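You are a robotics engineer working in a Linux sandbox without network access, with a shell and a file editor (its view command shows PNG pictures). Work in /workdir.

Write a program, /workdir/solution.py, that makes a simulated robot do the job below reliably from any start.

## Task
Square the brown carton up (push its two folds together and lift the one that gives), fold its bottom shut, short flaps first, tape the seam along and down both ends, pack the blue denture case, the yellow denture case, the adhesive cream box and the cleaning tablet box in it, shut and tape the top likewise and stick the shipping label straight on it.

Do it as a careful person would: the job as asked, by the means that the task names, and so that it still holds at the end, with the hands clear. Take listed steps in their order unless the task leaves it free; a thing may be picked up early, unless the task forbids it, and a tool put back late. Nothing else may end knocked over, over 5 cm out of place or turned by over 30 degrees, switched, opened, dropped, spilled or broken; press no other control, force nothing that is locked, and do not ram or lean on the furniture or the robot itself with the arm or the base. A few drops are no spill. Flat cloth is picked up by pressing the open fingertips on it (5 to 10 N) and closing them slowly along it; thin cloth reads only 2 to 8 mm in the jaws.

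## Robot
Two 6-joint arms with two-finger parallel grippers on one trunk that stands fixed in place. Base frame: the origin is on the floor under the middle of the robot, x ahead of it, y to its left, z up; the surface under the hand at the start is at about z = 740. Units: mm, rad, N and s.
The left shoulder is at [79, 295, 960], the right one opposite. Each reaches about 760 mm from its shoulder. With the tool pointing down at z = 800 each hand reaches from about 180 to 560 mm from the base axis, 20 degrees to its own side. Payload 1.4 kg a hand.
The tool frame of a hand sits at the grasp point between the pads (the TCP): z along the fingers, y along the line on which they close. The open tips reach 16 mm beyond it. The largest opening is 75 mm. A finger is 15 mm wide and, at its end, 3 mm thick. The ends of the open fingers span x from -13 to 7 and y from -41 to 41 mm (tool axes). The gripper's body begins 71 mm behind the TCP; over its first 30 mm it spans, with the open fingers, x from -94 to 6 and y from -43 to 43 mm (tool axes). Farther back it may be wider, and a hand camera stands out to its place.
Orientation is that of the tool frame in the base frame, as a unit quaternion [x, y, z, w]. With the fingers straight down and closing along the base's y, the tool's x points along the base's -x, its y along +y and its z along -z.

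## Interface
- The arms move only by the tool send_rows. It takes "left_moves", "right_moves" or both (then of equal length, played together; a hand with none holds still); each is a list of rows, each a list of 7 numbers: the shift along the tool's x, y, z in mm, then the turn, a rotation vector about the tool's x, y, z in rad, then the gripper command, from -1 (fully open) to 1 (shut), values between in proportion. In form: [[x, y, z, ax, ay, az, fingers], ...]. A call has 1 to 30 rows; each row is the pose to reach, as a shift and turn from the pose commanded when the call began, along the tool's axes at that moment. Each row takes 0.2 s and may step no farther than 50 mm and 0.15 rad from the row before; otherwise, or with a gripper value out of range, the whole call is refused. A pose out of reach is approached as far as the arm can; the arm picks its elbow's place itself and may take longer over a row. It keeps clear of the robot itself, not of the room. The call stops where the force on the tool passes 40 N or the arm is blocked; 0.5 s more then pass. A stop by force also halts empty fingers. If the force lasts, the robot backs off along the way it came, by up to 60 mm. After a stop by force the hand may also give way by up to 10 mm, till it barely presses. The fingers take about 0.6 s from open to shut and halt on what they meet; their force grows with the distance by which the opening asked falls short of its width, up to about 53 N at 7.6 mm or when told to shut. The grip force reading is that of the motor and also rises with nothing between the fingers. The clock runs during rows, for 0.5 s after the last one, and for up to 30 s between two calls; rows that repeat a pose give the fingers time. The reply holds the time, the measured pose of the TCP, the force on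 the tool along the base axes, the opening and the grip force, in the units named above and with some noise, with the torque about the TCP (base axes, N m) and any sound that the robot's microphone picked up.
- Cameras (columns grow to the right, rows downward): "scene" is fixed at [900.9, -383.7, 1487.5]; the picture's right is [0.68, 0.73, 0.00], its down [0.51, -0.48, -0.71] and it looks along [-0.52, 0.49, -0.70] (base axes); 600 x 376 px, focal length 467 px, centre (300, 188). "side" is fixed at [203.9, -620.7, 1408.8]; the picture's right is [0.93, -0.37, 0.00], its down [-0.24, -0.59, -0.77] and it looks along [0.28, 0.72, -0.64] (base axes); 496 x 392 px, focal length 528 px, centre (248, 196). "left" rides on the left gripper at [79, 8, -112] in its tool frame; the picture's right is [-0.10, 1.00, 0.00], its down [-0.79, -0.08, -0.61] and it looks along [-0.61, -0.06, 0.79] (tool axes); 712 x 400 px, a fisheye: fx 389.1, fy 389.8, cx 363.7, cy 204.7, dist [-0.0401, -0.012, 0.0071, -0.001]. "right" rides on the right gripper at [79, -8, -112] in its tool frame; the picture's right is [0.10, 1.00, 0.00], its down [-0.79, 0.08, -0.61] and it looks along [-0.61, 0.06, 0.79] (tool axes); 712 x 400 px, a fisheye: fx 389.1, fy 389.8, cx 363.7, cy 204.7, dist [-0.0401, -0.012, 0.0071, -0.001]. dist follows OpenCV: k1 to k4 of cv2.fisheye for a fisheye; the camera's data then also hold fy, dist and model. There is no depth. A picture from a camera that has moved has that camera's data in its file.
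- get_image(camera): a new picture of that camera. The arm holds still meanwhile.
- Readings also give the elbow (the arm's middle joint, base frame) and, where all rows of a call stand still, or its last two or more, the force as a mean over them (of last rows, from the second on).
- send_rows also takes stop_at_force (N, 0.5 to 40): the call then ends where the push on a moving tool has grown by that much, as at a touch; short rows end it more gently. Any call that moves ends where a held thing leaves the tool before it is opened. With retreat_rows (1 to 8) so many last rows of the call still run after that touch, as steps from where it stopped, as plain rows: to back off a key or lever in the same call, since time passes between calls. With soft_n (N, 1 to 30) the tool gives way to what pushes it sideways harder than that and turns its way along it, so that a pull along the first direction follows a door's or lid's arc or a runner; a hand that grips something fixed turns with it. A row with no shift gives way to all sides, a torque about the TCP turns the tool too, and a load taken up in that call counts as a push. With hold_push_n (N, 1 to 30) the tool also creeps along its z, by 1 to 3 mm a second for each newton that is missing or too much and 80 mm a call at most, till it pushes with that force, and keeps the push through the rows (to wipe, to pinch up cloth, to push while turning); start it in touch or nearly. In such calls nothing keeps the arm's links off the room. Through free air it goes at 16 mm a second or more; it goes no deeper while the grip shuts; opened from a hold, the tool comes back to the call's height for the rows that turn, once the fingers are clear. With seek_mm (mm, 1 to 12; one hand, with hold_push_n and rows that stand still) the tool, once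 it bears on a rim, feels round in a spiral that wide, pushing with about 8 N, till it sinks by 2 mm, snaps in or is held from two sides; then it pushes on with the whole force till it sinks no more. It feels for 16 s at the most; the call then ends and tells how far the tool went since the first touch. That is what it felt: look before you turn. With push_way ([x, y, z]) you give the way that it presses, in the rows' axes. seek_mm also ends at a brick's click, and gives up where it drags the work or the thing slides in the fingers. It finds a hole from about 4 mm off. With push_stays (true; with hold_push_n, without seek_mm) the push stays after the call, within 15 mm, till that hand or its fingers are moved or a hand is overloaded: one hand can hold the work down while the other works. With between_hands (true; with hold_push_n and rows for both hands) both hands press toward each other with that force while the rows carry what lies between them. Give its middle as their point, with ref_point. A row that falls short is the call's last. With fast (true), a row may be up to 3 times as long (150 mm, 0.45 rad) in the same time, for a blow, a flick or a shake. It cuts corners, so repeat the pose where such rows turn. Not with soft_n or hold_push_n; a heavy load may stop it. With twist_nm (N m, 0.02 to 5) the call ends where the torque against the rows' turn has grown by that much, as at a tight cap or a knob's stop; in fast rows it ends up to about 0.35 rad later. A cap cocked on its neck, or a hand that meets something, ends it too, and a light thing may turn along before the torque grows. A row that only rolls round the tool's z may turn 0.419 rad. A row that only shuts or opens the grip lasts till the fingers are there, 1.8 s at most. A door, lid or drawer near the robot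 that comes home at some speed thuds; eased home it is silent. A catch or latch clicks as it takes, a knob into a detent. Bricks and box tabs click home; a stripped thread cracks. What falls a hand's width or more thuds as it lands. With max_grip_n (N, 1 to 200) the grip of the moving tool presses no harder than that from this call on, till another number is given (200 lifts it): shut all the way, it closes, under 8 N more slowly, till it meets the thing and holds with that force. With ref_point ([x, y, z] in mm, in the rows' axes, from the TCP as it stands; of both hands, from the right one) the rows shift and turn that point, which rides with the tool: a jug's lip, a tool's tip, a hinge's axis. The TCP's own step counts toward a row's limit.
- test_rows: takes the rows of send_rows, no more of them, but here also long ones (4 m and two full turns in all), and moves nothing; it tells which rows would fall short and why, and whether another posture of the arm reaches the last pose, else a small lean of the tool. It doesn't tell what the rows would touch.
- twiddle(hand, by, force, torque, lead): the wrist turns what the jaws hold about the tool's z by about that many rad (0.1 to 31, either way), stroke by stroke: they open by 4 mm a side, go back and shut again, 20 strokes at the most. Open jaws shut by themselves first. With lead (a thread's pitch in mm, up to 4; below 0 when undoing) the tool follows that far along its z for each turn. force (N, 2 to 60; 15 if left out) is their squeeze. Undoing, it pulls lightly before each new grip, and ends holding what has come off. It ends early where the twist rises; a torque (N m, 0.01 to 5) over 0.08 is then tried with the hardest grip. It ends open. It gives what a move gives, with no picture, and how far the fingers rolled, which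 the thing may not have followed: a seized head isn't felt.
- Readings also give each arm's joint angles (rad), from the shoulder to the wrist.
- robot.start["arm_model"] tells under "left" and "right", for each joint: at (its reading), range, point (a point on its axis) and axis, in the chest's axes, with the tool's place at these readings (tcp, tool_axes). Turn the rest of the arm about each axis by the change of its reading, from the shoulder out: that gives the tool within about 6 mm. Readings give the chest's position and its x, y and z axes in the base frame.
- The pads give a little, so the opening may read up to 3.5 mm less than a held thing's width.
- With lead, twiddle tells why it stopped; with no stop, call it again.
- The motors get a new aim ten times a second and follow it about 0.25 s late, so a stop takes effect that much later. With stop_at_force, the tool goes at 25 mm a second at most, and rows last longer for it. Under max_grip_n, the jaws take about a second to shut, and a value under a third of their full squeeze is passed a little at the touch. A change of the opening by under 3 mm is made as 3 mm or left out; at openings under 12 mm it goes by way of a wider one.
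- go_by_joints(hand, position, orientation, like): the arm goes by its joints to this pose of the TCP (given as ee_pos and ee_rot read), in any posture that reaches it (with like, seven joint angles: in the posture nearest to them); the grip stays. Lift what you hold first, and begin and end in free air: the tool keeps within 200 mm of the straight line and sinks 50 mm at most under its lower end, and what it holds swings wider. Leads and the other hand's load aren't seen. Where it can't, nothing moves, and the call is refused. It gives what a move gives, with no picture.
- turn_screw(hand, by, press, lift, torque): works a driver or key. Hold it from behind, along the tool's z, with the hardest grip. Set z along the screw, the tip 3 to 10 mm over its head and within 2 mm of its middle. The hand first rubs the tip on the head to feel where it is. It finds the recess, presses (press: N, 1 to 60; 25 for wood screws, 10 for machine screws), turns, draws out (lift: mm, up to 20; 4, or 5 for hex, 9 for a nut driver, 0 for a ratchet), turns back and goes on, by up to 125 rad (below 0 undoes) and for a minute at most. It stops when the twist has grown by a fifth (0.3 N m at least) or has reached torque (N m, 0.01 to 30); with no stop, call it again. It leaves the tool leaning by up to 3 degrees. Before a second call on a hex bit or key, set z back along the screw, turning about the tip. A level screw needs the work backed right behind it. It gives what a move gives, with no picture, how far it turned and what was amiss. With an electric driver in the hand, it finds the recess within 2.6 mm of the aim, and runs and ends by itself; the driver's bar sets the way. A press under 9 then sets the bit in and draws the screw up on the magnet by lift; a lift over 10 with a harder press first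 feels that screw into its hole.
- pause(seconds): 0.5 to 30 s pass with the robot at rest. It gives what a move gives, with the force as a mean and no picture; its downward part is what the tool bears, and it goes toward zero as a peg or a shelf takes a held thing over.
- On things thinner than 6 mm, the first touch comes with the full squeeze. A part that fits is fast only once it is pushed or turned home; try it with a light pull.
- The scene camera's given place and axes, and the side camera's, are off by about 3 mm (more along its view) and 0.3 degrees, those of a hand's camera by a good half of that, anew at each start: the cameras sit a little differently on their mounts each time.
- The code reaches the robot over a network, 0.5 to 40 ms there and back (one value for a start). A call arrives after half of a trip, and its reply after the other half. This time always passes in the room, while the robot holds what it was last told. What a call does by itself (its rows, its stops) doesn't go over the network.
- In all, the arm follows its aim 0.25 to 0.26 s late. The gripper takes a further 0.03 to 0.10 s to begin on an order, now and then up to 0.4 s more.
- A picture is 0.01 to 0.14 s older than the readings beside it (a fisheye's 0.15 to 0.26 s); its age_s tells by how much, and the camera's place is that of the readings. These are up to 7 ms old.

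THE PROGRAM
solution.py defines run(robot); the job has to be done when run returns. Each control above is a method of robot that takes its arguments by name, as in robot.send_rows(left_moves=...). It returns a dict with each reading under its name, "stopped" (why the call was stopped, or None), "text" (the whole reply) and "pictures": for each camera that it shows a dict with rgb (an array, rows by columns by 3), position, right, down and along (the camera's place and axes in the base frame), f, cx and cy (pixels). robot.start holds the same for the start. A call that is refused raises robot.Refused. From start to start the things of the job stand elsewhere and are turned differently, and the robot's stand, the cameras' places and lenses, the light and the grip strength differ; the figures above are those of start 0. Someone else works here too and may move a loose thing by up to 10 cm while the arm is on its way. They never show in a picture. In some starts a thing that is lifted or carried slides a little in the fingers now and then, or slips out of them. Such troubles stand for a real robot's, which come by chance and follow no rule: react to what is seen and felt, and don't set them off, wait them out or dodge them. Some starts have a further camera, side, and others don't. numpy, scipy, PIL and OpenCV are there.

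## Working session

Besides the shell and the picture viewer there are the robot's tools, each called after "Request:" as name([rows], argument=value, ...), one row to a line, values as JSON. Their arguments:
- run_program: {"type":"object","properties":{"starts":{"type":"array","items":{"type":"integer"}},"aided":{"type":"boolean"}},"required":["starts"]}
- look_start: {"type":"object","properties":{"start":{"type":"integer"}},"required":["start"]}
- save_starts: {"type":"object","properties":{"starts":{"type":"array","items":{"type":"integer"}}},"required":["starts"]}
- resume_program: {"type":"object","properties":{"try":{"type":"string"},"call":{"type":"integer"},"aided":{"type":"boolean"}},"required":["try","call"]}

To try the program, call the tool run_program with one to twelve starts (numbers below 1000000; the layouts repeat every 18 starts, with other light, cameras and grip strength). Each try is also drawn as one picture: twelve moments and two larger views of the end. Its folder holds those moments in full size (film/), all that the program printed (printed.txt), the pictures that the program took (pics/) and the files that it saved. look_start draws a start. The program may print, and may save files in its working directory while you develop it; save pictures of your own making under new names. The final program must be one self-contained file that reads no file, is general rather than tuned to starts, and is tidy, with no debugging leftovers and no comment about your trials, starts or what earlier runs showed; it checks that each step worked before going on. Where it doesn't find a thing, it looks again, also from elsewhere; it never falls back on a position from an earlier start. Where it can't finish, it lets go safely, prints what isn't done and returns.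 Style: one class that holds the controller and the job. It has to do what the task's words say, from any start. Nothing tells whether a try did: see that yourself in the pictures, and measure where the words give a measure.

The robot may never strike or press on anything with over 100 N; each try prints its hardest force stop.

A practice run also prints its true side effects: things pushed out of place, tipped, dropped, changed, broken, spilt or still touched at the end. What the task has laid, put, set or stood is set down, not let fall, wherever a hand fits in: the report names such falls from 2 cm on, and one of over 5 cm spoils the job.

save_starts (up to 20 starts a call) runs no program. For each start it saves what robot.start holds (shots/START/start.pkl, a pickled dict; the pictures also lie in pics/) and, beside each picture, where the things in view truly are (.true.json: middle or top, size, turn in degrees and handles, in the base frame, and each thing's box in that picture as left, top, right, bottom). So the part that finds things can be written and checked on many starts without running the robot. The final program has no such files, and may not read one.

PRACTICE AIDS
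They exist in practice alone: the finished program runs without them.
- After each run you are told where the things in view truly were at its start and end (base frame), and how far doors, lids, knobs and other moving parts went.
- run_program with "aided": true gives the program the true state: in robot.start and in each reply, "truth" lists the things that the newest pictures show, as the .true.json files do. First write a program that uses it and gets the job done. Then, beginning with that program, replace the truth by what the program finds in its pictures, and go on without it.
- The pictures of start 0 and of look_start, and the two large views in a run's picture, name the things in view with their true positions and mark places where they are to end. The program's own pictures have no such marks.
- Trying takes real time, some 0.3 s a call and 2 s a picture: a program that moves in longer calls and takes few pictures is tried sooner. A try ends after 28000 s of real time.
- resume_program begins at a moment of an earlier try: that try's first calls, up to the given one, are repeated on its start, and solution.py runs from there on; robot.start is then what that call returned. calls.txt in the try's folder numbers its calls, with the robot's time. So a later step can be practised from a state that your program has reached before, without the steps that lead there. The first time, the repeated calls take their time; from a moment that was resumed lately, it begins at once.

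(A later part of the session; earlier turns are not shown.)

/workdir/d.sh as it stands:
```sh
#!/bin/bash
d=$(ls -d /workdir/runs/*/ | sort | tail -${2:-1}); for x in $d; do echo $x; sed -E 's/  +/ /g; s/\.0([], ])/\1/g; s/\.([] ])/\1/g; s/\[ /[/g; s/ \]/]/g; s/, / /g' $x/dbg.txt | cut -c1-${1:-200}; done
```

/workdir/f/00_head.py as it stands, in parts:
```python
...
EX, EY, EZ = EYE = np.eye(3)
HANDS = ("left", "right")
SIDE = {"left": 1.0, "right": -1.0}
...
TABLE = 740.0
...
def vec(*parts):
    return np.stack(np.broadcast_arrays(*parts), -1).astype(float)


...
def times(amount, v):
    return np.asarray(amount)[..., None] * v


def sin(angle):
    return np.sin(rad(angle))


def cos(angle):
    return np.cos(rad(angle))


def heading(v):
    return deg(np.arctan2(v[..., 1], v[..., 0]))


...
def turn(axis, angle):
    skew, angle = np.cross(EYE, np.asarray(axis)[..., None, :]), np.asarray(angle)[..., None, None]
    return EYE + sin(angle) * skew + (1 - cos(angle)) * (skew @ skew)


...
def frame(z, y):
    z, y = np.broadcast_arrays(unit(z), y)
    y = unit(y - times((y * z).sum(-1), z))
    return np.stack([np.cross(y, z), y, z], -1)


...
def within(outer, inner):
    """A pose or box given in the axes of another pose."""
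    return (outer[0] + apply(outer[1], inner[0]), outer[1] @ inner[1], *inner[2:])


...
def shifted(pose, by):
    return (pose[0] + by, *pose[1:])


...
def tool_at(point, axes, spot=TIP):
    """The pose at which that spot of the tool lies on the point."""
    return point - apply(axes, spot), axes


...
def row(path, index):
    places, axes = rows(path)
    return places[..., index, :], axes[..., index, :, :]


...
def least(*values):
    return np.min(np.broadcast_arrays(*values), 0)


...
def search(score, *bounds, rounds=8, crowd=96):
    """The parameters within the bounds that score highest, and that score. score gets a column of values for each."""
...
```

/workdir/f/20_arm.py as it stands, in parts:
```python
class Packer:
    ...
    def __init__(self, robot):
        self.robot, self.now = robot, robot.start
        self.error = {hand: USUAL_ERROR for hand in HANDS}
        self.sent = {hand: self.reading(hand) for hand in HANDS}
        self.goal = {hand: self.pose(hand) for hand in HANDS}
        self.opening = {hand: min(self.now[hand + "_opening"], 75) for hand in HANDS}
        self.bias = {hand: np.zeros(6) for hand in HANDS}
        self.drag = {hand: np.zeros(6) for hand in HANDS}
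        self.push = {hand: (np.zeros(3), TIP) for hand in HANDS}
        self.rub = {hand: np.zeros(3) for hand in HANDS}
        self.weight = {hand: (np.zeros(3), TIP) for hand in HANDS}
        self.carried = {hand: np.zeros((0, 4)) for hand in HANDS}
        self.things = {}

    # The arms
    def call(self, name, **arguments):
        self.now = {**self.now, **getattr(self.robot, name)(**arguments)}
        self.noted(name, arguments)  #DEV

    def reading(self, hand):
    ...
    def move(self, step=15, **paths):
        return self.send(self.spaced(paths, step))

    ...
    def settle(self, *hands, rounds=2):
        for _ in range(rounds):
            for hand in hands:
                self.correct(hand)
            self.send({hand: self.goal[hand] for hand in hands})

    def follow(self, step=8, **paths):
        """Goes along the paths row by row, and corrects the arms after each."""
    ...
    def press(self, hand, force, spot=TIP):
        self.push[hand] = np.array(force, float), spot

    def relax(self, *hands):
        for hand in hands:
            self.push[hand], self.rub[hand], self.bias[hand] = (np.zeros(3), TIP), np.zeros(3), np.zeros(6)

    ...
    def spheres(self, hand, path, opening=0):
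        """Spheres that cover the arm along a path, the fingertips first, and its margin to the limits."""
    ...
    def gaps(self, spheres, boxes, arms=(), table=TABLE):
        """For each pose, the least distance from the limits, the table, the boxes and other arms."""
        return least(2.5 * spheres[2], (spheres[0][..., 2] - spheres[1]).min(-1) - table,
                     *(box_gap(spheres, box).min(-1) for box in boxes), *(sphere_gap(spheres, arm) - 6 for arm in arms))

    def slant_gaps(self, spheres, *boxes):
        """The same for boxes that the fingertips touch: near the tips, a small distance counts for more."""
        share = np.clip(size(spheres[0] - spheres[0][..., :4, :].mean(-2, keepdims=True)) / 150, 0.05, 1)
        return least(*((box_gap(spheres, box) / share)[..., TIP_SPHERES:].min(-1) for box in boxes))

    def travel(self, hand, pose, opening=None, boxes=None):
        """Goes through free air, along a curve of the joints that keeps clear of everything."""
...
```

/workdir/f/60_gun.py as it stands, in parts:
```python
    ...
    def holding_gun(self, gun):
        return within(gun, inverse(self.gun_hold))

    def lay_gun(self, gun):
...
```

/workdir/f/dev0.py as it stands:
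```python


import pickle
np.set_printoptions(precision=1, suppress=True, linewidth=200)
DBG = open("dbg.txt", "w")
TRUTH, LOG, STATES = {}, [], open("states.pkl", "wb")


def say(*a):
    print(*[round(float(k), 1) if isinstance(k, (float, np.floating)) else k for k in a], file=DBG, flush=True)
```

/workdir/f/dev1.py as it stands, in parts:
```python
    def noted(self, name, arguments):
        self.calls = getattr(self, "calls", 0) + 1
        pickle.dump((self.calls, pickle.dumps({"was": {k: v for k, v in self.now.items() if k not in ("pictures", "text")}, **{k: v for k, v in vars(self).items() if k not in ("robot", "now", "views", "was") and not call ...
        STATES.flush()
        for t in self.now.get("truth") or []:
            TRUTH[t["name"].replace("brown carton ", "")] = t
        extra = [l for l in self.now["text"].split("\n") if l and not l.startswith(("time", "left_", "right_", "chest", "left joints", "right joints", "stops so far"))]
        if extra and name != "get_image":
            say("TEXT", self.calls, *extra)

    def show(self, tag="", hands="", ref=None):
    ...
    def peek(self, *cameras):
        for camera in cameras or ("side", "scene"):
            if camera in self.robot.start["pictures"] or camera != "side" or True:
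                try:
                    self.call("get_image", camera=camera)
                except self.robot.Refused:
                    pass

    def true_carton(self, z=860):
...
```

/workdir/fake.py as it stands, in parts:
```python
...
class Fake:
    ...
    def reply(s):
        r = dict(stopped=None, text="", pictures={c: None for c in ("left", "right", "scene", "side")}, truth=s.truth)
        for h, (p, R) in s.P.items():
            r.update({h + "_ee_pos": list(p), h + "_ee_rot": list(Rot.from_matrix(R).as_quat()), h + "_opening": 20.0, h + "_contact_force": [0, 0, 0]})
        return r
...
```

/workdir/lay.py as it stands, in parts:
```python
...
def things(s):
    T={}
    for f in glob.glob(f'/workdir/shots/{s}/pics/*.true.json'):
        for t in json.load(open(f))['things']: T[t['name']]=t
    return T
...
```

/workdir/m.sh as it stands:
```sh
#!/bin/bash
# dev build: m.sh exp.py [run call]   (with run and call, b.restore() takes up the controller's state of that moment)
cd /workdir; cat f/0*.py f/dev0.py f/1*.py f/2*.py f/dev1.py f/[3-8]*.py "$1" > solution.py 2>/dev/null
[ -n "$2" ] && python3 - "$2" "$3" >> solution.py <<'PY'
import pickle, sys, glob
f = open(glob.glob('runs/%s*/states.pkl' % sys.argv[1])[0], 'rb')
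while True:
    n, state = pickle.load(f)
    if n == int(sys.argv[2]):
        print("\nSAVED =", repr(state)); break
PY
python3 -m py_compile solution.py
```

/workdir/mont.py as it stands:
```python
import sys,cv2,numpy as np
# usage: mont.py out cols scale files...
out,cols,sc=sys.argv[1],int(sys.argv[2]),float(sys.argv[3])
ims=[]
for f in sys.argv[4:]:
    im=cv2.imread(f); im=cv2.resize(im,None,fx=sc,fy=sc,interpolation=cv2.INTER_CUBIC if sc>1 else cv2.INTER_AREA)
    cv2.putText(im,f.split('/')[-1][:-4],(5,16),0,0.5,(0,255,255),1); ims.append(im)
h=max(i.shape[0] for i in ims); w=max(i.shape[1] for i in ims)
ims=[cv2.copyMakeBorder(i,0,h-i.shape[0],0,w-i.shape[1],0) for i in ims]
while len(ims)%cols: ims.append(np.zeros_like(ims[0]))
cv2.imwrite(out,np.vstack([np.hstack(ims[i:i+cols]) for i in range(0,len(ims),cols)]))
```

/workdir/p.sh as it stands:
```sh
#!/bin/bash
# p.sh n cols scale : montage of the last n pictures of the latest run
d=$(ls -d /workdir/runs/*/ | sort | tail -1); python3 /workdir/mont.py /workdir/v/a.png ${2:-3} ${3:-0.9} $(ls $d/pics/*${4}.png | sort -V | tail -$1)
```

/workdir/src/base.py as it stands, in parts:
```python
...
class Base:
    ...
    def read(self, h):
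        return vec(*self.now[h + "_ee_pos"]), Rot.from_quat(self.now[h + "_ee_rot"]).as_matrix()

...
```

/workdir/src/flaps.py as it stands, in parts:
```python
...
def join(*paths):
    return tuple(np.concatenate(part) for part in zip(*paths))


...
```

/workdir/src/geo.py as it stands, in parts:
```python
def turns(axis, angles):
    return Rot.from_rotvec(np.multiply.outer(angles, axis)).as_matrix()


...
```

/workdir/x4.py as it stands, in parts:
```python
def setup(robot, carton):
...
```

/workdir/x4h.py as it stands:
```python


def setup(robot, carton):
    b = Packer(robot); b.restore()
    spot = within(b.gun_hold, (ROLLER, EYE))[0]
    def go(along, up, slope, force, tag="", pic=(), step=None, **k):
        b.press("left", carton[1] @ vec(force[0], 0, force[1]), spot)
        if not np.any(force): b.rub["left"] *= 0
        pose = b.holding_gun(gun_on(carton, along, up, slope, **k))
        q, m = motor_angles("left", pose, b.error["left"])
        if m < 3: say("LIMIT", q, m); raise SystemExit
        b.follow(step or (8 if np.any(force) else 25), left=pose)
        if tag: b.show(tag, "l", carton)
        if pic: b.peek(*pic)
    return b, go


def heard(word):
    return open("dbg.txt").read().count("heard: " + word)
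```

Request:
resume_program(try="054_start5", call=298, aided=true)

```text
start 5: the program ran to its end; ended at 446 s after 66 calls; force stops 0; side effects: pk carton back bottom is still touched; pk gun is still touched; picture: runs/055_start5/film.png
truly, at the start (base frame, mm): blue denture case middle [568.0, 219.0, 758.0], turned -82.0 degrees; brown carton inside top [348.0, 178.0, 813.0], turned -86.0 degrees; yellow denture case middle [569.0, 84.0, 758.0], turned 11.0 degrees; adhesive cream box middle [366.0, -171.0, 752.0], turned 144.0 degrees; cleaning tablet box middle [573.0, -31.0, 757.0], turned -102.0 degrees; shipping label middle [530.0, -160.0, 815.0], turned -86.0 degrees; brown carton left bottom flap middle [308.0, 200.0, 748.0], turned to 0.0 degrees (shut 90.0, open 0.0); brown carton left wall middle [388.0, 206.0, 748.0], turned to 2.0 degrees (shut 90.0, open 0.0); brown carton front bottom flap middle [306.0, 175.0, 742.0], turned to 0.0 degrees (shut 90.0, open 0.0); brown carton left top flap middle [468.0, 211.0, 748.0], turned to 0.0 degrees (shut 90.0, open 0.0); brown carton front top flap middle [474.0, 187.0, 742.0], turned to 0.0 degrees (shut 90.0, open 0.0); brown carton back bottom flap middle [316.0, 35.0, 751.0], turned to 0.0 degrees (shut 90.0, open 0.0); brown carton back wall middle [400.0, 41.0, 751.0], turned to 178.0 degrees (shut 90.0, open 0.0); red tape gun middle [418.0, 395.0, 769.0], turned 9.0 degrees; brown carton right bottom flap middle [322.0, 10.0, 744.0], turned to -0.0 degrees (shut 90.0, open 0.0); brown carton right wall middle [402.0, 16.0, 744.0], turned to 2.0 degrees (shut 90.0, open 0.0)
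truly, at the end (base frame, mm): brown carton middle [346.0, 91.0, 859.0], turned -147.0 degrees; blue denture case middle [568.0, 218.0, 758.0], turned -82.0 degrees; brown carton inside top [385.0, 30.0, 900.0], turned -147.0 degrees; yellow denture case middle [569.0, 84.0, 758.0], turned 11.0 degrees; adhesive cream box middle [366.0, -171.0, 752.0], turned 144.0 degrees; cleaning tablet box middle [573.0, -31.0, 757.0], turned -102.0 degrees; shipping label middle [530.0, -160.0, 815.0], turned -86.0 degrees; brown carton back bottom flap middle [399.0, -4.0, 906.0], turned to 90.3 degrees (shut 90.0, open 0.0); brown carton right bottom flap middle [331.0, -6.0, 902.0], turned to 90.0 degrees (shut 90.0, open 0.0); brown carton front bottom flap middle [365.0, 60.0, 907.0], turned to 90.3 degrees (shut 90.0, open 0.0); red tape gun middle [525.0, 104.0, 1002.0], turned -149.0 degrees; brown carton left bottom flap middle [433.0, 62.0, 903.0], turned to 90.0 degrees (shut 90.0, open 0.0); brown carton back wall middle [418.0, -34.0, 858.0], turned to 92.7 degrees (shut 90.0, open 0.0); brown carton right wall middle [300.0, -24.0, 858.0], turned to 87.3 degrees (shut 90.0, open 0.0); brown carton left wall middle [463.0, 81.0, 858.0], turned to 87.3 degrees (shut 90.0, open 0.0); brown carton back top flap middle [413.0, -27.0, 775.0], turned to 12.4 degrees (shut 90.0, open 0.0)
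truly, parts that move: brown carton left bottom flap turns from 90 (shut) to 0 (open) degrees: 0 at the start, 0 to 90 on the way, 90 at the end; brown carton left wall turns from 90 (shut) to 0 (open) degrees: 2 at the start, 2 to 87.3 on the way, 87.3 at the end; brown carton front bottom flap turns from 90 (shut) to 0 (open) degrees: 0 at the start, 0 to 90.3 on the way, 90.3 at the end; brown carton left top flap turns from 90 (shut) to 0 (open) degrees: 0 at the start, 0 to 0.1 on the way, 0 at the end; brown carton front top flap turns from 90 (shut) to 0 (open) degrees: 0 at the start, 0 to 0 on the way, 0 at the end; brown carton back bottom flap turns from 90 (shut) to 0 (open) degrees: 0 at the start, 0 to 90.3 on the way, 90.3 at the end; brown carton back wall turns from 90 (shut) to 0 (open) degrees: 178 at the start, 92.7 to 178 on the way, 92.7 at the end; brown carton right bottom flap turns from 90 (shut) to 0 (open) degrees: -0 at the start, -0 to 90 on the way, 90 at the end
```

```bash
cd /workdir; ./d.sh 260 | sed 's/lbf.*rbf=90//' | awk '/heard: rip/{printf "rip%s ",$2; next}1';  ./p.sh 9 3 0.95
```

```text
/workdir/runs/055_start5/
299 lifted bbf=90 Fbf=90  [386 29 900] -147 t91 |l [-44 0.2 59.6] e [1 0.2 -2.4] 0.6 F [0.4 -1.2 -6.6]
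rip304 306 top bbf=90 btf=12 Fbf=90  [386 30 900] -147 t91 |l [-15.8 0.9 59.9] e [-0.8 0.9 -2.1] 0.8 F [0.4 -0.8 -7.3]
rip307 rip310 311 top bbf=90 btf=12 Fbf=90  [386 30 900] -147 t91 |l [15.3 0.3 59.9] e [0.3 0.3 -2.1] 0.8 F [0.2 -1.5 -7.6]
rip312 rip315 316 top bbf=90 btf=12 Fbf=90  [386 30 900] -147 t91 |l [45.4 0.3 60.2] e [0.4 0.3 -1.8] 1.1 F [0.2 -0.6 -7.5]
rip317 rip320 321 top bbf=90 btf=12 Fbf=90  [386 30 900] -148 t91 |l [75.8 -0.4 60.2] e [0.8 -0.4 -1.8] 1 F [0.2 -0.3 -7]
rip323 323 top bbf=90 btf=12 Fbf=90  [386 30 900] -148 t91 |l [87.3 1.1 60.5] e [-0.7 1.1 -1.5] 1.6 F [0.4 -0.6 -7.4]
hold [-6.4] 22.9
335 hold bbf=90 btf=12 Fbf=90  [386 30 900] -147 t91 |l [87.7 1 60.3] e [-0.3 1 -1.7] 1.6 F [0.4 -0.5 -7.2] |r [-16.2 0.6 47.9] e [-1.2 0.6 -1.1] 0.7 F [-0.6 -1.7 -8.1]
337 free bbf=90 btf=12 Fbf=90  [386 30 900] -147 t91 |l [95.1 0.1 67.9] e [-1.9 0.1 1.9] 0.6 F [-0.2 -0.7 -2]
341 free bbf=90 btf=12 Fbf=90  [386 30 900] -147 t91 |l [115.7 0.3 61.7] e [-0.3 0.3 -0.3] 0.2 F [-0.3 -0.1 -1.6]
345 free bbf=90 btf=12 Fbf=90  [386 30 900] -147 t91 |l [115.4 1 38.3] e [-0.6 1 0.3] 0.4 F [0.1 -0.2 -0.5]
rip348 349 wall bbf=90 btf=12 Fbf=90  [385 30 900] -147 t91 |l [107.9 2.2 39.5] e [-1.1 2.2 1.5] 1.9 F [-3.7 -0.7 -1.9]
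352 wall bbf=90 btf=12 Fbf=90  [385 30 900] -147 t91 |l [108.2 -1.2 20.6] e [-0.8 -1.2 0.6] 1 F [-3.5 -0.1 -2.6]
rip354 355 wall bbf=90 btf=12 Fbf=90  [385 30 900] -147 t91 |l [107.8 -1.3 0.1] e [-1.2 -1.3 0.1] 0.8 F [-3.8 0.2 -3.5]
360 tip 45 bbf=90 btf=12 Fbf=90  [385 30 900] -147 t91 |l [106.7 1.4 -2.9] e [-2.3 1.4 -2.9] 1.4 F [-3.6 0.2 -0.5]
TEXT 363 heard: snap
363 tip 52 bbf=90 btf=12 Fbf=90  [385 30 900] -147 t91 |l [107.6 -1.9 2.3] e [-1.4 -1.9 2.3] 1 F [-3.3 0.7 0.4]
```

View /workdir/v/a.png

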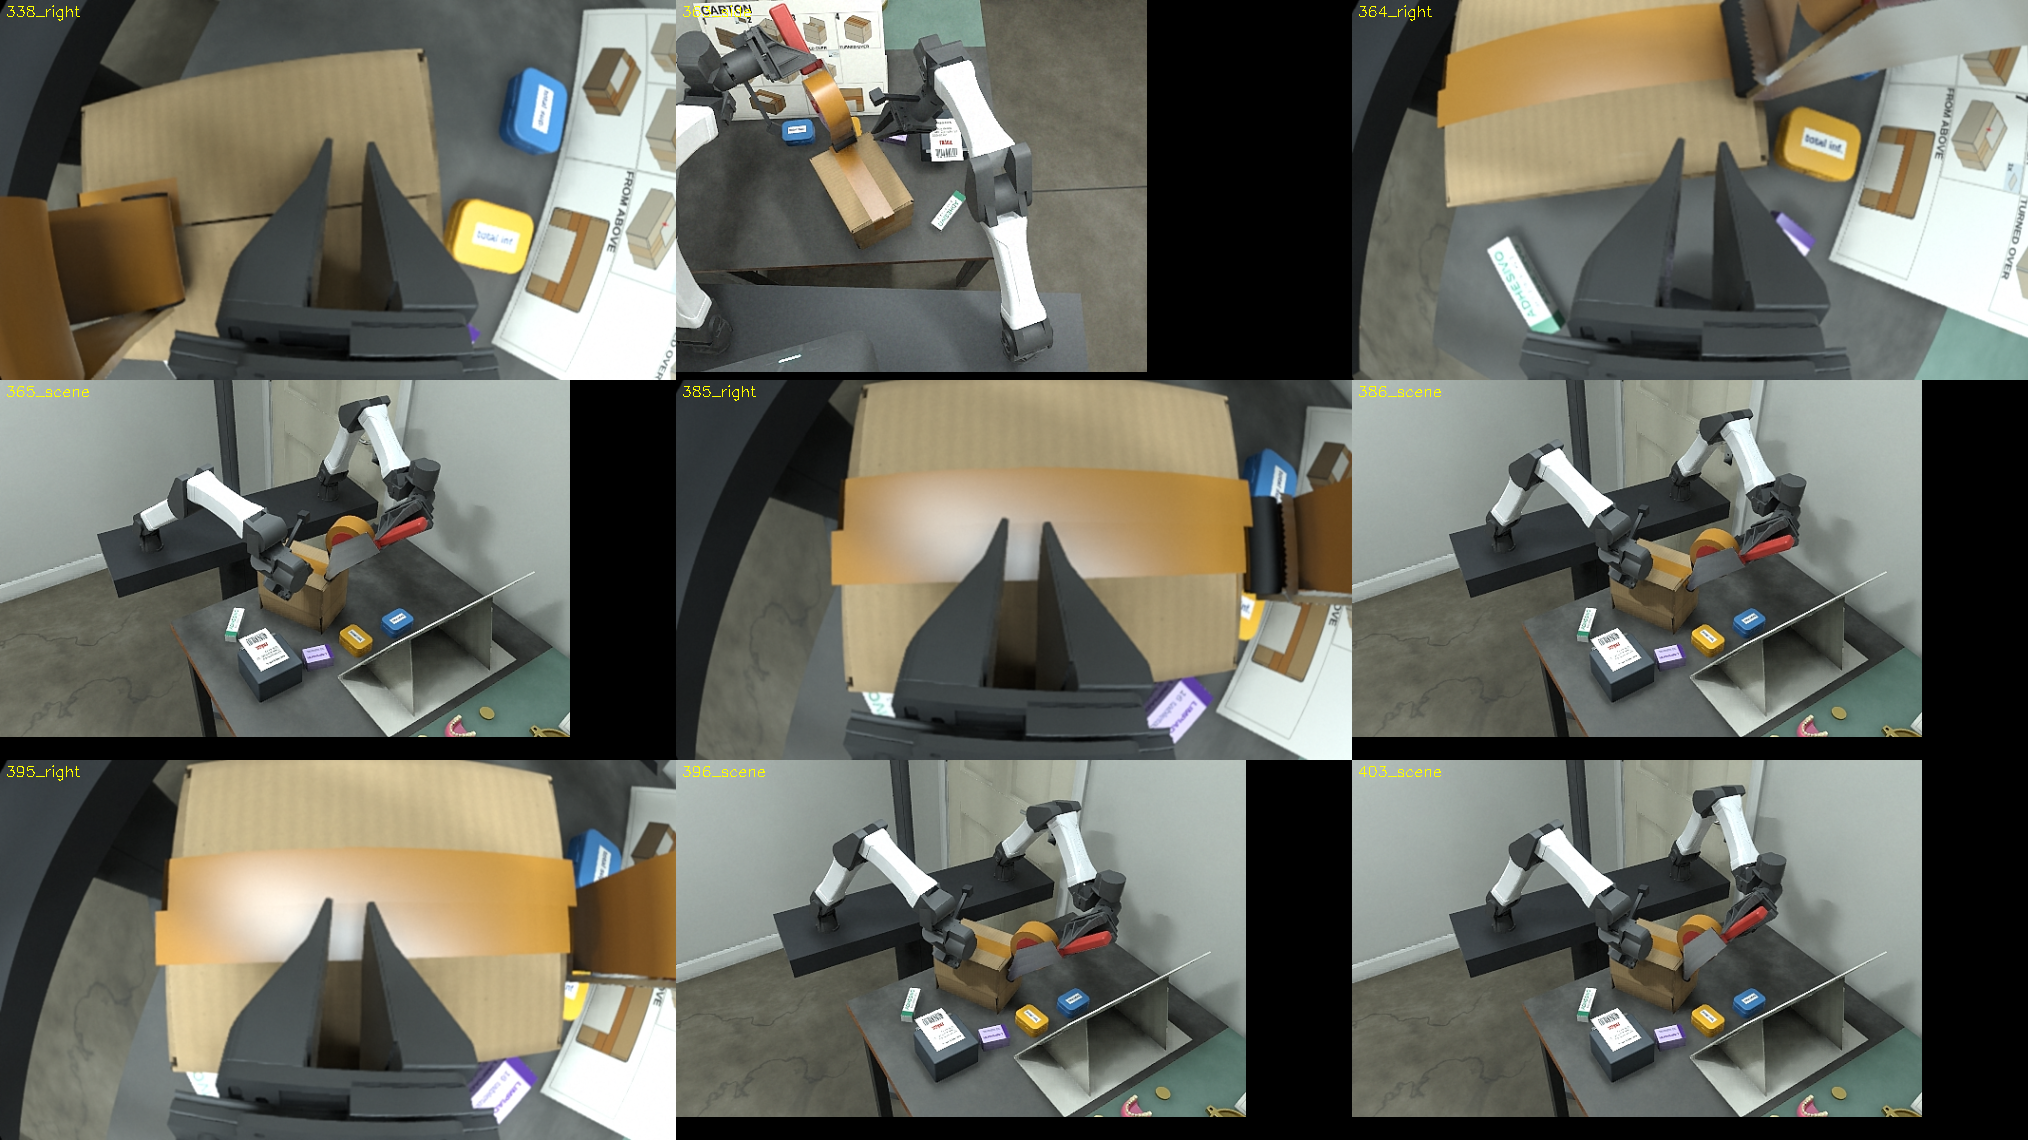

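```bash
cd /workdir
cat src/sq.py src/fold.py; sed -n '/def hoist/,$p' src/turn.py; cat fake.py lib.py
```

```text
TIP = vec(0, 0, 16)


def flatframe(T):
    f = T["front bottom flap"]
    v = vec(*f["axis"]); v[2] = 0; v = unit(v); u = np.cross(v, EZ)
    c = vec(*f["pivot"]) + 48 * u - 70 * v; c[2] = TABLE
    return c, u, v


def gcmd(opening):
    return 2 * (75 - opening) / 75 - 1


def at(h, t, R, F=(0, 0, 0), off=TIP):
    return bear(h, t - R @ off, R, (vec(*F), t))


def square(b, top=148, zl=0.0, zr=8.5, shift=90):
    OFF = {"left": TIP, "right": vec(0, -13, 16)}
    tip = lambda h: b.pose(h)[0] + b.pose(h)[1] @ OFF[h]
    A = lambda h, t, F=(0, 0, 0): at(h, t, R[h], F, OFF[h])
    c, u, v = flatframe(b.truth)
    yaw = deg(np.arctan2(u[1], u[0]))
    R = {"left": rot(u, -30) @ down(yaw, 10), "right": rot(u, 20) @ down(yaw, 20)}
    P = {h: c + v * 190 * SIDE[h] for h in HANDS}
    b.move(left=A("left", P["left"] + EZ * 60) + (1,), right=A("right", P["right"] + EZ * 60) + (gcmd(26),))
    b.move(**{h: A(h, P[h] + EZ * 15) for h in HANDS}, step=15)
    b.move(**{h: A(h, P[h], (0, 0, -4)) for h in HANDS}, step=5)
    z0 = {h: tip(h)[2] for h in HANDS}
    Z = {"left": z0["left"] + zl, "right": z0["right"] + zr}
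    off = {h: 0.0 for h in HANDS}
    for y in (187, 184, 181, 178, 174, 170, 166, 162):
        b.move(**{h: A(h, (c + v * y * SIDE[h]) * vec(1, 1, 0) + EZ * (Z[h] + off[h])) for h in HANDS}, step=5)
        for h in HANDS:
            off[h] += 0.7 * (Z[h] - tip(h)[2])
    T = {h: tip(h) for h in HANDS}
    say("tips", T, z0)
    L = lambda y, z, fy=0, fz=0: A("left", T["left"] + v * y + EZ * z, v * fy + EZ * fz)
    Rt = lambda y, z, fy=0, fz=0: A("right", T["right"] + v * y + EZ * z, v * fy + EZ * fz)
    b.move(left=L(0, 0, -7, -0.6), right=Rt(0, 0, 8, -1), step=8)
    b.move(right=Rt(0, 30, 8), step=8)
    for f in (12, 16, 20, 23, 26, 29, 32, 35):
        b.move(left=L(0, 0, -f * 0.9, -2), right=Rt(0, 30, f, -0.08 * f), step=10); b.angles(f)
        if b.truth["left wall"]["now"] > 5:
            break
    arc = lambda a, s=0, fy=0, fz=0, dz=0: Rt(140 - 140 * np.cos(rad(a)) - s, 140 * np.sin(rad(a)) - 10 + dz, fy, fz)
    for a, f in ((17, 19), (24, 17), (32, 13), (40, 9), (50, 6), (60, 3)):
        b.move(left=L(0, 0, -f, -3), right=arc(a, 0, f, -f * np.tan(rad(a / 3)), 5), step=12); b.angles(a); b.show(a, ["right"])
    b.move(left=L(0, 4), right=arc(60))
    b.move(left=L(-shift, 4), right=arc(60, shift), step=10); b.show("shift"); b.angles()
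    for a in (75, 90, 100):
        b.move(right=arc(a, shift, 1), step=10); b.show(a, ["right"]); b.angles()
    b.move(right=arc(100, shift, 1, -5, -3), step=5); b.show("press", ["right"]); b.angles()
    b.move(left=L(-shift + 20, 50), step=15)
    b.move(left=L(-shift + 60, 200))
    for a in (110, 120, 130, 138):
        b.move(right=arc(a, shift, 2, -3, 3), step=10); b.show(a, ["right"]); b.angles()
    b.wait(15)
    for a in (135, 120, 105, 90):
        b.move(right=arc(a, shift, 0, 0, 10), step=10); b.angles(a)
    b.move(right=arc(85, shift, 0, 0, 60), step=10); b.angles("free")


def stand_frame(b, z=860):
    """Middle, seam direction (leftward) of the standing carton, from the truth."""
    for n in ("inside", "brown carton", "left wall", "right wall"):
        b.truth.pop(n, None)
    b.look("side"); b.look("scene")
    T = b.truth
    if "inside" in T:
        c, X = vec(*T["inside"]["top"]), rot(EZ, T["inside"]["yaw"]) @ EX
    else:
        l, r = vec(*T["left wall"]["centre"]), vec(*T["right wall"]["centre"])
        c, X = (l + r) / 2, unit(l - r)
    c[2] = z
    return c, X if X[1] + X[0] > 0 else -X


def flap_box(c, N, long, theta):
    """The flap over the wall with outward normal N, folded in by theta (degrees, one or many)."""
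    th = rad(np.atleast_1d(theta).astype(float))[:, None]
    f, n = EZ * np.cos(th) - N * np.sin(th), N * np.cos(th) + EZ * np.sin(th)
    hinge = c + (N * 70 + EZ * 48 if long else N * 95 + EZ * 44.5)
    return (hinge + 35 * f)[:, None], np.stack([np.cross(f, n), f, n], -1), vec(95 if long else 67, 35, 1.5)


def leaning(x):
    """Tool axes from its lean toward x and y and its roll, in degrees."""
    x = np.atleast_2d(rad(x))
    return Rot.from_rotvec(x[:, [1, 0, 2]] * (1, -1, 0)).as_matrix() @ turns(EZ, x[:, 2]) @ DOWN


def plan_pair(c, X, N, long, thetas, others, boxes, r=52):
    """Both hands fold the flaps over the walls N (left hand) and -N (right hand)."""
    k = np.linspace(0, 1, len(thetas))[:, None]
    flaps = {h: flap_box(c, N * SIDE[h], long, thetas) for h in HANDS}
    T = np.cross(EZ, N)
    body = (c, np.column_stack([X, np.cross(EZ, X), EZ]), vec(95, 70, 48))
    def poses(x):
        out = {}
        for h, y in zip(HANDS, (x[:6], x[6:12])):
            R = leaning(y[:3] + k * y[3:])
            m, A, _ = flaps[h]
            out[h] = m[:, 0] + A[:, :, 1] * (r - 35) + A[:, :, 2] * 3 + T * x[12] - R @ TIP, R
        return out
    def score(x):
        P = poses(x)
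        gs, S = [], []
        for h in HANDS:
            g, cs, rs = room_gap(h, *P[h], 0, boxes + others)
            reach = np.minimum(np.linalg.norm(cs - (P[h][0] + P[h][1] @ TIP)[:, None], axis=-1) / 150, 1)
            gs += [g, (box_gap(cs, rs, flaps[h]) / reach)[:, TIPS:].min(), box_gap(cs, rs, flaps[HANDS[h == "left"]]).min() + 5]
            S += [cs, rs]
        return min(*gs, ball_gap(*S).min() - 5, 30) - 0.02 * np.abs(x[[3, 4, 5, 9, 10, 11]]).sum() - 0.1 * abs(x[12])
    lo, hi = (-40, -60, -180, -30, -30, -1), (60, 60, 180, 30, 30, 1)
    x, sc = search(score, lo + lo + (-40,), hi + hi + (40,), rounds=25, size=100)
    say("pair", x.round(), sc)
    return poses(x)


def fold_pair(b, c, X, long, top, hold, short_at=90):
    Y = np.cross(EZ, X)
    N = (Y if Y[0] < 0 else -Y) if long else X
    boxes = thing_boxes(b.truth)
    others = [flap_box(c, X * s, False, short_at) if long else flap_box(c, Y * s, True, 0) for s in (-1, 1)]
    thetas = np.linspace(-20, top, 9)
    P = plan_pair(c, X, N, long, thetas, [] if long else others, boxes)
    own = [(c, np.column_stack([X, Y, EZ]), vec(95, 70, 120))]
    for h in HANDS:
        transit(b, h, P[h][0][0] + N * SIDE[h] * 10, P[h][1][0], boxes + own, 1)
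    W = lambda k, f=0: {h: bear(h, P[h][0][k], P[h][1][k], (-EZ * f, P[h][0][k])) for h in HANDS}
    for k in range(9):
        b.move(**W(k), step=8); b.angles(round(thetas[k]))
    b.move(**W(8, 3), step=8); b.show("held"); b.angles()
    b.look("scene")
    b.wait(hold); b.angles("held")
    for k in (6, 4, 2, 0):
        b.move(**W(k), step=12)
    b.angles("free")
    for _ in range(3):
        b.wait(10); b.angles("10s")
def hoist(b, c0, C0, end, c1, yaw1, sag=8):
    """end: -1 bottom, +1 top flap. C0: carton axes with Y up. Stands the carton with that end up."""
    boxes = thing_boxes(b.truth)
    X, up, out = C0[:, 0], C0[:, 1], C0[:, 2] * end
    axis = np.cross(out, up)
    dyaw = yaw1 - deg(np.arctan2(-out[1], -out[0]))
    hinge0 = c0 + up * 70 + out * 48
    back = rot(EZ, dyaw) @ -out
    hinge1 = c1 * (1, 1, 0) + EZ * (TABLE + 168) + back * 70
    ks = np.array([0, 0, 0.5, 1, 1, 1, 1, 1])
    edge = hinge1 - back * 140 - EZ * 168
    arc = [edge + back * (140 * np.sin(a) - 168 * np.cos(a)) + EZ * (168 * np.sin(a) + 140 * np.cos(a)) for a in rad((57, 57, 68, 79, 90))]
    top = arc[0] + EZ * 18
    hinges = np.array([hinge0, hinge0 + EZ * 30, (hinge0 + top) / 2 + EZ * 25, top] + [a + EZ * 3 for a in arc[1:]])
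    def poses(x, side):
        bend, slant, along = x
        R0 = frame(-out * np.cos(rad(slant)) + X * np.sin(rad(slant)), up * side)
        tilt = bend + (90 - bend) * ks
        D = turns(EZ, rad(dyaw * ks)) @ turns(axis, rad(tilt))
        p, R = hinges + D @ (out * 48 + X * along), D @ R0
        p[0] = hinge0 + out * 70 + X * along + D[0] @ (-out * 22 + up * (38 * np.tan(rad(bend)) + 20 - 37))
        return p, R
    def score(x, h, side):
        p, R = poses(x, side)
        g, c, r = room_gap(h, p, R, 40, boxes)
        c0_, r0_, _ = balls(h, p[:1], R[:1], 75)
        walls = min(box_gap(c0_, r0_, (c0 + X * s * 95, C0, vec(2, 70, 118))).min() for s in (-1, 1))
        return min(g, walls + 15, box_gap(c0_[:, 26:], r0_[26:], (c0, C0, vec(95, 70, 120))).min(), 45) - 0.3 * x[0] - 0.1 * abs(x[2])
    found = [(search(lambda x: score(x, h, side), (10, -60, -40), (45, 60, 40), rounds=4, size=42), h, side) for h in HANDS for side in (-1, 1)]
    say("hoist", found)
    (x, sc), h, side = max(found, key=lambda f: f[0][1])
    p, R = poses(x, side)
    transit(b, h, p[0] - R[0][:, 2] * 60, R[0], boxes + [(c0, C0, vec(95, 70, 120))], -1)
    b.move(**{h: (p[0], R[0])}, step=15); b.angles("in")
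    b.move(**{h: [(p[1], R[1], -0.5)] + [(None, None, 1)] * 4}, step=10); b.angles("shut"); b.show("shut", [h])
    for k in range(2, 8):
        b.move(**{h: (p[k], R[k])}, step=12, turn=0.08); b.angles(k); b.show(k, [h])
    b.move(**{h: [(None, None, 0.2)] * 3}); b.angles("open")
    b.move(**{h: (p[7] + EZ * 70,)}, step=15); b.angles("free")
    return h
"""Runs solution.py against an ideal robot: fake.py [x y psi]"""
import sys, json, time, numpy as np
from scipy.spatial.transform import Rotation as Rot
class Fake:
    Refused = KeyError
    def __init__(s, poses, truth=()):
        s.P = poses; s.truth = list(truth); s.start = s.reply()
    def reply(s):
        r = dict(stopped=None, text="", pictures={c: None for c in ("left", "right", "scene", "side")}, truth=s.truth)
        for h, (p, R) in s.P.items():
            r.update({h + "_ee_pos": list(p), h + "_ee_rot": list(Rot.from_matrix(R).as_quat()), h + "_opening": 20.0, h + "_contact_force": [0, 0, 0]})
        return r
    def send_rows(s, left_moves=None, right_moves=None, **k):
        for h, m in (("left", left_moves), ("right", right_moves)):
            if m:
                a = np.vstack([np.zeros(7), m]); assert len(m) <= 30 and np.linalg.norm(np.diff(a[:, :3], axis=0), axis=1).max() < 50
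                assert (Rot.from_rotvec(a[1:, 3:6]) * Rot.from_rotvec(a[:-1, 3:6]).inv()).magnitude().max() < .15
                p, R = s.P[h]; s.P[h] = p + R @ m[-1][:3], R @ Rot.from_rotvec(m[-1][3:6]).as_matrix()
        return s.reply()
    def go_by_joints(s, hand, position, orientation, **k):
        s.P[hand] = np.array(position), Rot.from_quat(orientation).as_matrix(); return s.reply()
    def pause(s, **k): return s.reply()
    def get_image(s, **k): return s.reply()
if __name__ == "__main__":
    import solution as S
    S.DBG = sys.stdout
    S.Packer.show = lambda *a, **k: None
    c = [float(a) for a in sys.argv[1:]] or (359, 91, 92, 860)
    S.Packer.true_carton = lambda b, z=860: (S.vec(c[0], c[1], c[3]), S.turn(S.EZ, c[2]))
    T = json.load(open('shots/5/pics/000_scene.true.json')); t = time.time()
    S.run(Fake({"left": (S.vec(330, 300, 1000), S.leaning(20, 0, 0)), "right": (S.vec(300, -250, 1000), S.leaning(20, 0, 0))}, T if isinstance(T, list) else T['things']))
    print(round(time.time() - t), 's')
"""Loads the dev build for offline tests."""
import sys, subprocess, json
import fake
import solution as S
from solution import *
S.DBG = sys.stdout
def packer():
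    b = Packer(fake.Fake({"left": (vec(330, 300, 1000), leaning(20, 0, 0)), "right": (vec(300, -250, 1000), leaning(20, 0, 0))}))
    return b
def states(run):
    import glob, pickle
    f, out = open(glob.glob('runs/%s*/states.pkl' % run)[0], 'rb'), {}
    try:
        while True:
            n, s = pickle.load(f); out[n] = pickle.loads(s)
    except EOFError:
        return out
```

```bash
cd /workdir; python3 - <<'E'
s=open('f/20_arm.py').read()
s=s.replace('''**arguments)}
        self.noted''','''**arguments)}
        self.heard += "".join(line for line in self.now["text"].splitlines() if line.startswith("heard"))
        self.noted''')
s=s.replace('''        self.things = {}
''','''        self.things, self.heard = {}, ""
''')
open('f/20_arm.py','w').write(s)
s=open('f/dev1.py').read()
s=s.replace('''        if extra and name != "get_image":
''','''        if extra == ["heard: rip"]:
            print("rip%d" % self.calls, end=" ", file=DBG, flush=True)
        elif extra and name != "get_image":
''')
open('f/dev1.py','w').write(s)
E
cat > f/55_turn.py <<'E'

    def turn_over(self, carton, target):
        """Both hands pinch the long walls and tumble the carton forward, by two quarter turns."""
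        middle = vec(*(carton[0] + target[0])[:2] / 2, TABLE + 97) + 20 * target[1][:, 0]
        yaw = heading(carton[1][:, 0])
        halfway = self.tumble(carton[0], yaw, 0, middle, (0, 30))
        self.peek()  #DEV
        wanted = heading(target[1][:, 0])
        self.tumble(middle, halfway, 90, target[0], (wanted, wanted + 0.1))

    def tumble(self, start, yaw, pitch, end, yaws):
        room, share = self.room("carton"), np.linspace(0, 1, 7)
        pitches = pitch + 90 * share
        places = start + times(share, end - start)
        places[:, 2] = TABLE + 97 * sin(pitches) + np.maximum(119 * cos(pitches), -50 * cos(pitches))
        places[1:-1, 2] += 15

        def carrying(last):
            return places, turn(EZ, yaw + share * (last - yaw)) @ turn(EY, pitches)

        def pinching(hand, cone, aim, flip, off=0):
            side, around = SIDE[hand], turn(EY, aim - pitch)
            return tool_at(vec(0, side * (72 + off), -8), around @ frame(vec(0, -side * cos(cone), sin(cone)), times(np.sign(flip), EX)))

        def score(last, *ways):
            arms = [self.spheres(hand, within(carrying(last), pinching(hand, *way)), 50) for hand, way in zip(HANDS, (ways[:3], ways[3:]))]
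            box = within(carrying(last), (vec(0, 0, -35), EYE, vec(97, 70, 85)))
            return least(self.gaps(arms[0], room, arms[1:]), self.gaps(arms[1], room), *(self.slant_gaps(arm, box) + 20 for arm in arms), 35).min(-1) \
                - (ways[0] + ways[3])[:, 0] / 20

        (last, *ways), best = search(score, yaws, *[(15, 60), (85, 140), (-1, 1)] * 2, crowd=64)
        say("tumble", vec(last, *ways), best)  #DEV
        path, ways = carrying(last), dict(zip(HANDS, (ways[:3], ways[3:])))

        def hands(poses, off=0):
            return {hand: within(poses, pinching(hand, *ways[hand], off)) for hand in HANDS}

        self.things["carton"] = within(row(path, 0), (vec(0, 0, -35), EYE, vec(97, 72, 85)))
        for hand, pose in hands(row(path, 0), 35).items():
            self.travel(hand, pose, 50)
        self.follow(15, **hands(row(path, 0), 12))
        self.settle(*HANDS, rounds=1)
        self.move(4, **hands(row(path, 0), 3))
        self.show("near", "lr", row(path, 0))  #DEV
        for k, lift in ((0, 0), (0, 15), (1, 0), (2, 0), (3, 0), (4, 0), (5, 0), (6, 15), (6, 0)):
            for hand in HANDS:
                self.press(hand, -7 * SIDE[hand] * path[1][k, :, 1])
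            self.follow(20, **hands(shifted(row(path, k), lift * EZ), 3))
            self.show("turn %d" % k, "lr", row(path, k))  #DEV
        self.relax(*HANDS)
        self.move(5, **hands(row(path, -1), vec(3, 3, 3, 35)))
        self.things["carton"] = within(row(path, -1), (vec(0, 0, -35), EYE, vec(97, 72, 85)))
        return last
E
cat x4h.py - > x4.py <<'E'


def run(robot):
    carton = vec(383, 28, 859), turn(EZ, 33)
    b, go = setup(robot, carton)
    go(125, 5, 48, (0, 0)); go(125, 90, 48, (0, 0))
    b.relax("right")
    b.move(right=shifted(b.goal["right"], 30 * EZ))
    b.move(25, right=shifted(b.goal["right"], 30 * EZ - 130 * carton[1][:, 1]))
    gun = vec(427, 356, 769), turn(EZ, -51)
    b.travel("left", shifted(b.holding_gun(gun), 50 * EZ))
    b.lay_gun(gun)
    b.peek(); say(TRUTH["red tape gun"])
    b.turn_over(b.true_carton(859), (vec(385, 45, 790), turn(EZ, 30)))
    b.peek(); b.show("end")
E
./m.sh x4.py 055 363; cat >> fake.py <<'E'
E
python3 - <<'E'
s=open('/workdir/fake.py').read()
s=s.replace("    S.run(Fake({","    R = (Fake({").replace("T['things']))\n","T['things']))\n    if hasattr(S, 'SAVED'):\n        import pickle; R.P = dict(pickle.loads(S.SAVED)['sent']); R.start = R.reply()\n    S.run(R)\n")
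open('/workdir/fake.py','w').write(s)
E
python3 fake.py 383 28 33 859
```

```text
{'name': 'red tape gun', 'centre': [418.0, 395.0, 769.0], 'size': [307.0, 125.0, 58.0], 'yaw': 9.0, 'tilt': 0, 'foot_top_z': [740.0, 798.0], 'handles': [[329.0, 364.0, 769.0]], 'box': [392, 171, 470, 244]}
tumble [  2.3  40.  128.6  -0.4  40.4 130.7   0.1] 22.5
tumble [ 30.   34.9 135.2  -0.3  60.  110.5  -1. ] -14.6
travel right -15 [19. 60. 62. 70. 33. 25.  0.]
6 s
```

```bash
cd /workdir; python3 - <<'E'
s=open('f/55_turn.py').read()
s=s.replace("0, middle, (0, 30))","0, middle)").replace('''        wanted = heading(target[1][:, 0])
''','').replace(", (wanted, wanted + 0.1))",")").replace("end, yaws):","end):").replace("search(score, yaws,","search(score, (-20, 30),")
open('f/55_turn.py','w').write(s)
E
./m.sh x4.py 055 363; python3 fake.py 383 28 33 859
```

```text
{'name': 'red tape gun', 'centre': [418.0, 395.0, 769.0], 'size': [307.0, 125.0, 58.0], 'yaw': 9.0, 'tilt': 0, 'foot_top_z': [740.0, 798.0], 'handles': [[329.0, 364.0, 769.0]], 'box': [392, 171, 470, 244]}
tumble [  2.7  39.2 132.3  -0.1  41.8 115.8   0.9] 22.3
tumble [  3.5  27.5 131.9  -0.6  50.2 117.3  -0.6] 9.2
6 s
```

Request:
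resume_program(try="055_start5", call=363, aided=true)

```text
start 5: the program ran to its end; ended at 545 s after 84 calls; force stops 0; side effects: none; picture: runs/056_start5/film.png
truly, at the start (base frame, mm): blue denture case middle [568.0, 219.0, 758.0], turned -82.0 degrees; brown carton inside top [348.0, 178.0, 813.0], turned -86.0 degrees; yellow denture case middle [569.0, 84.0, 758.0], turned 11.0 degrees; adhesive cream box middle [366.0, -171.0, 752.0], turned 144.0 degrees; cleaning tablet box middle [573.0, -31.0, 757.0], turned -102.0 degrees; shipping label middle [530.0, -160.0, 815.0], turned -86.0 degrees; brown carton left bottom flap middle [308.0, 200.0, 748.0], turned to 0.0 degrees (shut 90.0, open 0.0); brown carton left wall middle [388.0, 206.0, 748.0], turned to 2.0 degrees (shut 90.0, open 0.0); brown carton front bottom flap middle [306.0, 175.0, 742.0], turned to 0.0 degrees (shut 90.0, open 0.0); brown carton left top flap middle [468.0, 211.0, 748.0], turned to 0.0 degrees (shut 90.0, open 0.0); brown carton front top flap middle [474.0, 187.0, 742.0], turned to 0.0 degrees (shut 90.0, open 0.0); brown carton back bottom flap middle [316.0, 35.0, 751.0], turned to 0.0 degrees (shut 90.0, open 0.0); brown carton back wall middle [400.0, 41.0, 751.0], turned to 178.0 degrees (shut 90.0, open 0.0); red tape gun middle [418.0, 395.0, 769.0], turned 9.0 degrees; brown carton right bottom flap middle [322.0, 10.0, 744.0], turned to -0.0 degrees (shut 90.0, open 0.0); brown carton right wall middle [402.0, 16.0, 744.0], turned to 2.0 degrees (shut 90.0, open 0.0)
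truly, at the end (base frame, mm): brown carton middle [398.0, 118.0, 859.0], turned -178.0 degrees; blue denture case middle [568.0, 218.0, 758.0], turned -82.0 degrees; brown carton inside top [401.0, 46.0, 901.0], turned -178.0 degrees; yellow denture case middle [569.0, 84.0, 758.0], turned 11.0 degrees; adhesive cream box middle [366.0, -171.0, 752.0], turned 144.0 degrees; cleaning tablet box middle [573.0, -31.0, 757.0], turned -102.0 degrees; shipping label middle [530.0, -160.0, 815.0], turned -86.0 degrees; brown carton back top flap middle [397.0, -21.0, 775.0], turned to 7.4 degrees (shut 90.0, open 0.0); brown carton back wall middle [397.0, -26.0, 859.0], turned to 92.7 degrees (shut 90.0, open 0.0); brown carton back bottom flap middle [396.0, 10.0, 907.0], turned to 90.2 degrees (shut 90.0, open 0.0); brown carton front bottom flap middle [399.0, 82.0, 907.0], turned to 90.2 degrees (shut 90.0, open 0.0); brown carton right top flap middle [301.0, 43.0, 779.0], turned to 0.0 degrees (shut 90.0, open 0.0); brown carton right wall middle [301.0, 43.0, 859.0], turned to 87.3 degrees (shut 90.0, open 0.0); brown carton left top flap middle [494.0, 50.0, 779.0], turned to 0.0 degrees (shut 90.0, open 0.0); brown carton right bottom flap middle [337.0, 42.0, 903.0], turned to 89.9 degrees (shut 90.0, open 0.0); brown carton left wall middle [494.0, 50.0, 859.0], turned to 87.3 degrees (shut 90.0, open 0.0)
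truly, parts that move: brown carton left bottom flap turns from 90 (shut) to 0 (open) degrees: 0 at the start, 0 to 90 on the way, 89.9 at the end; brown carton left wall turns from 90 (shut) to 0 (open) degrees: 2 at the start, 2 to 87.3 on the way, 87.3 at the end; brown carton front bottom flap turns from 90 (shut) to 0 (open) degrees: 0 at the start, 0 to 90.3 on the way, 90.2 at the end; brown carton left top flap turns from 90 (shut) to 0 (open) degrees: 0 at the start, 0 to 0.1 on the way, 0 at the end; brown carton front top flap turns from 90 (shut) to 0 (open) degrees: 0 at the start, 0 to 0 on the way, 0 at the end; brown carton back bottom flap turns from 90 (shut) to 0 (open) degrees: 0 at the start, 0 to 90.3 on the way, 90.2 at the end; brown carton back wall turns from 90 (shut) to 0 (open) degrees: 178 at the start, 92.7 to 178 on the way, 92.7 at the end; brown carton right bottom flap turns from 90 (shut) to 0 (open) degrees: -0 at the start, -0 to 90 on the way, 89.9 at the end
```

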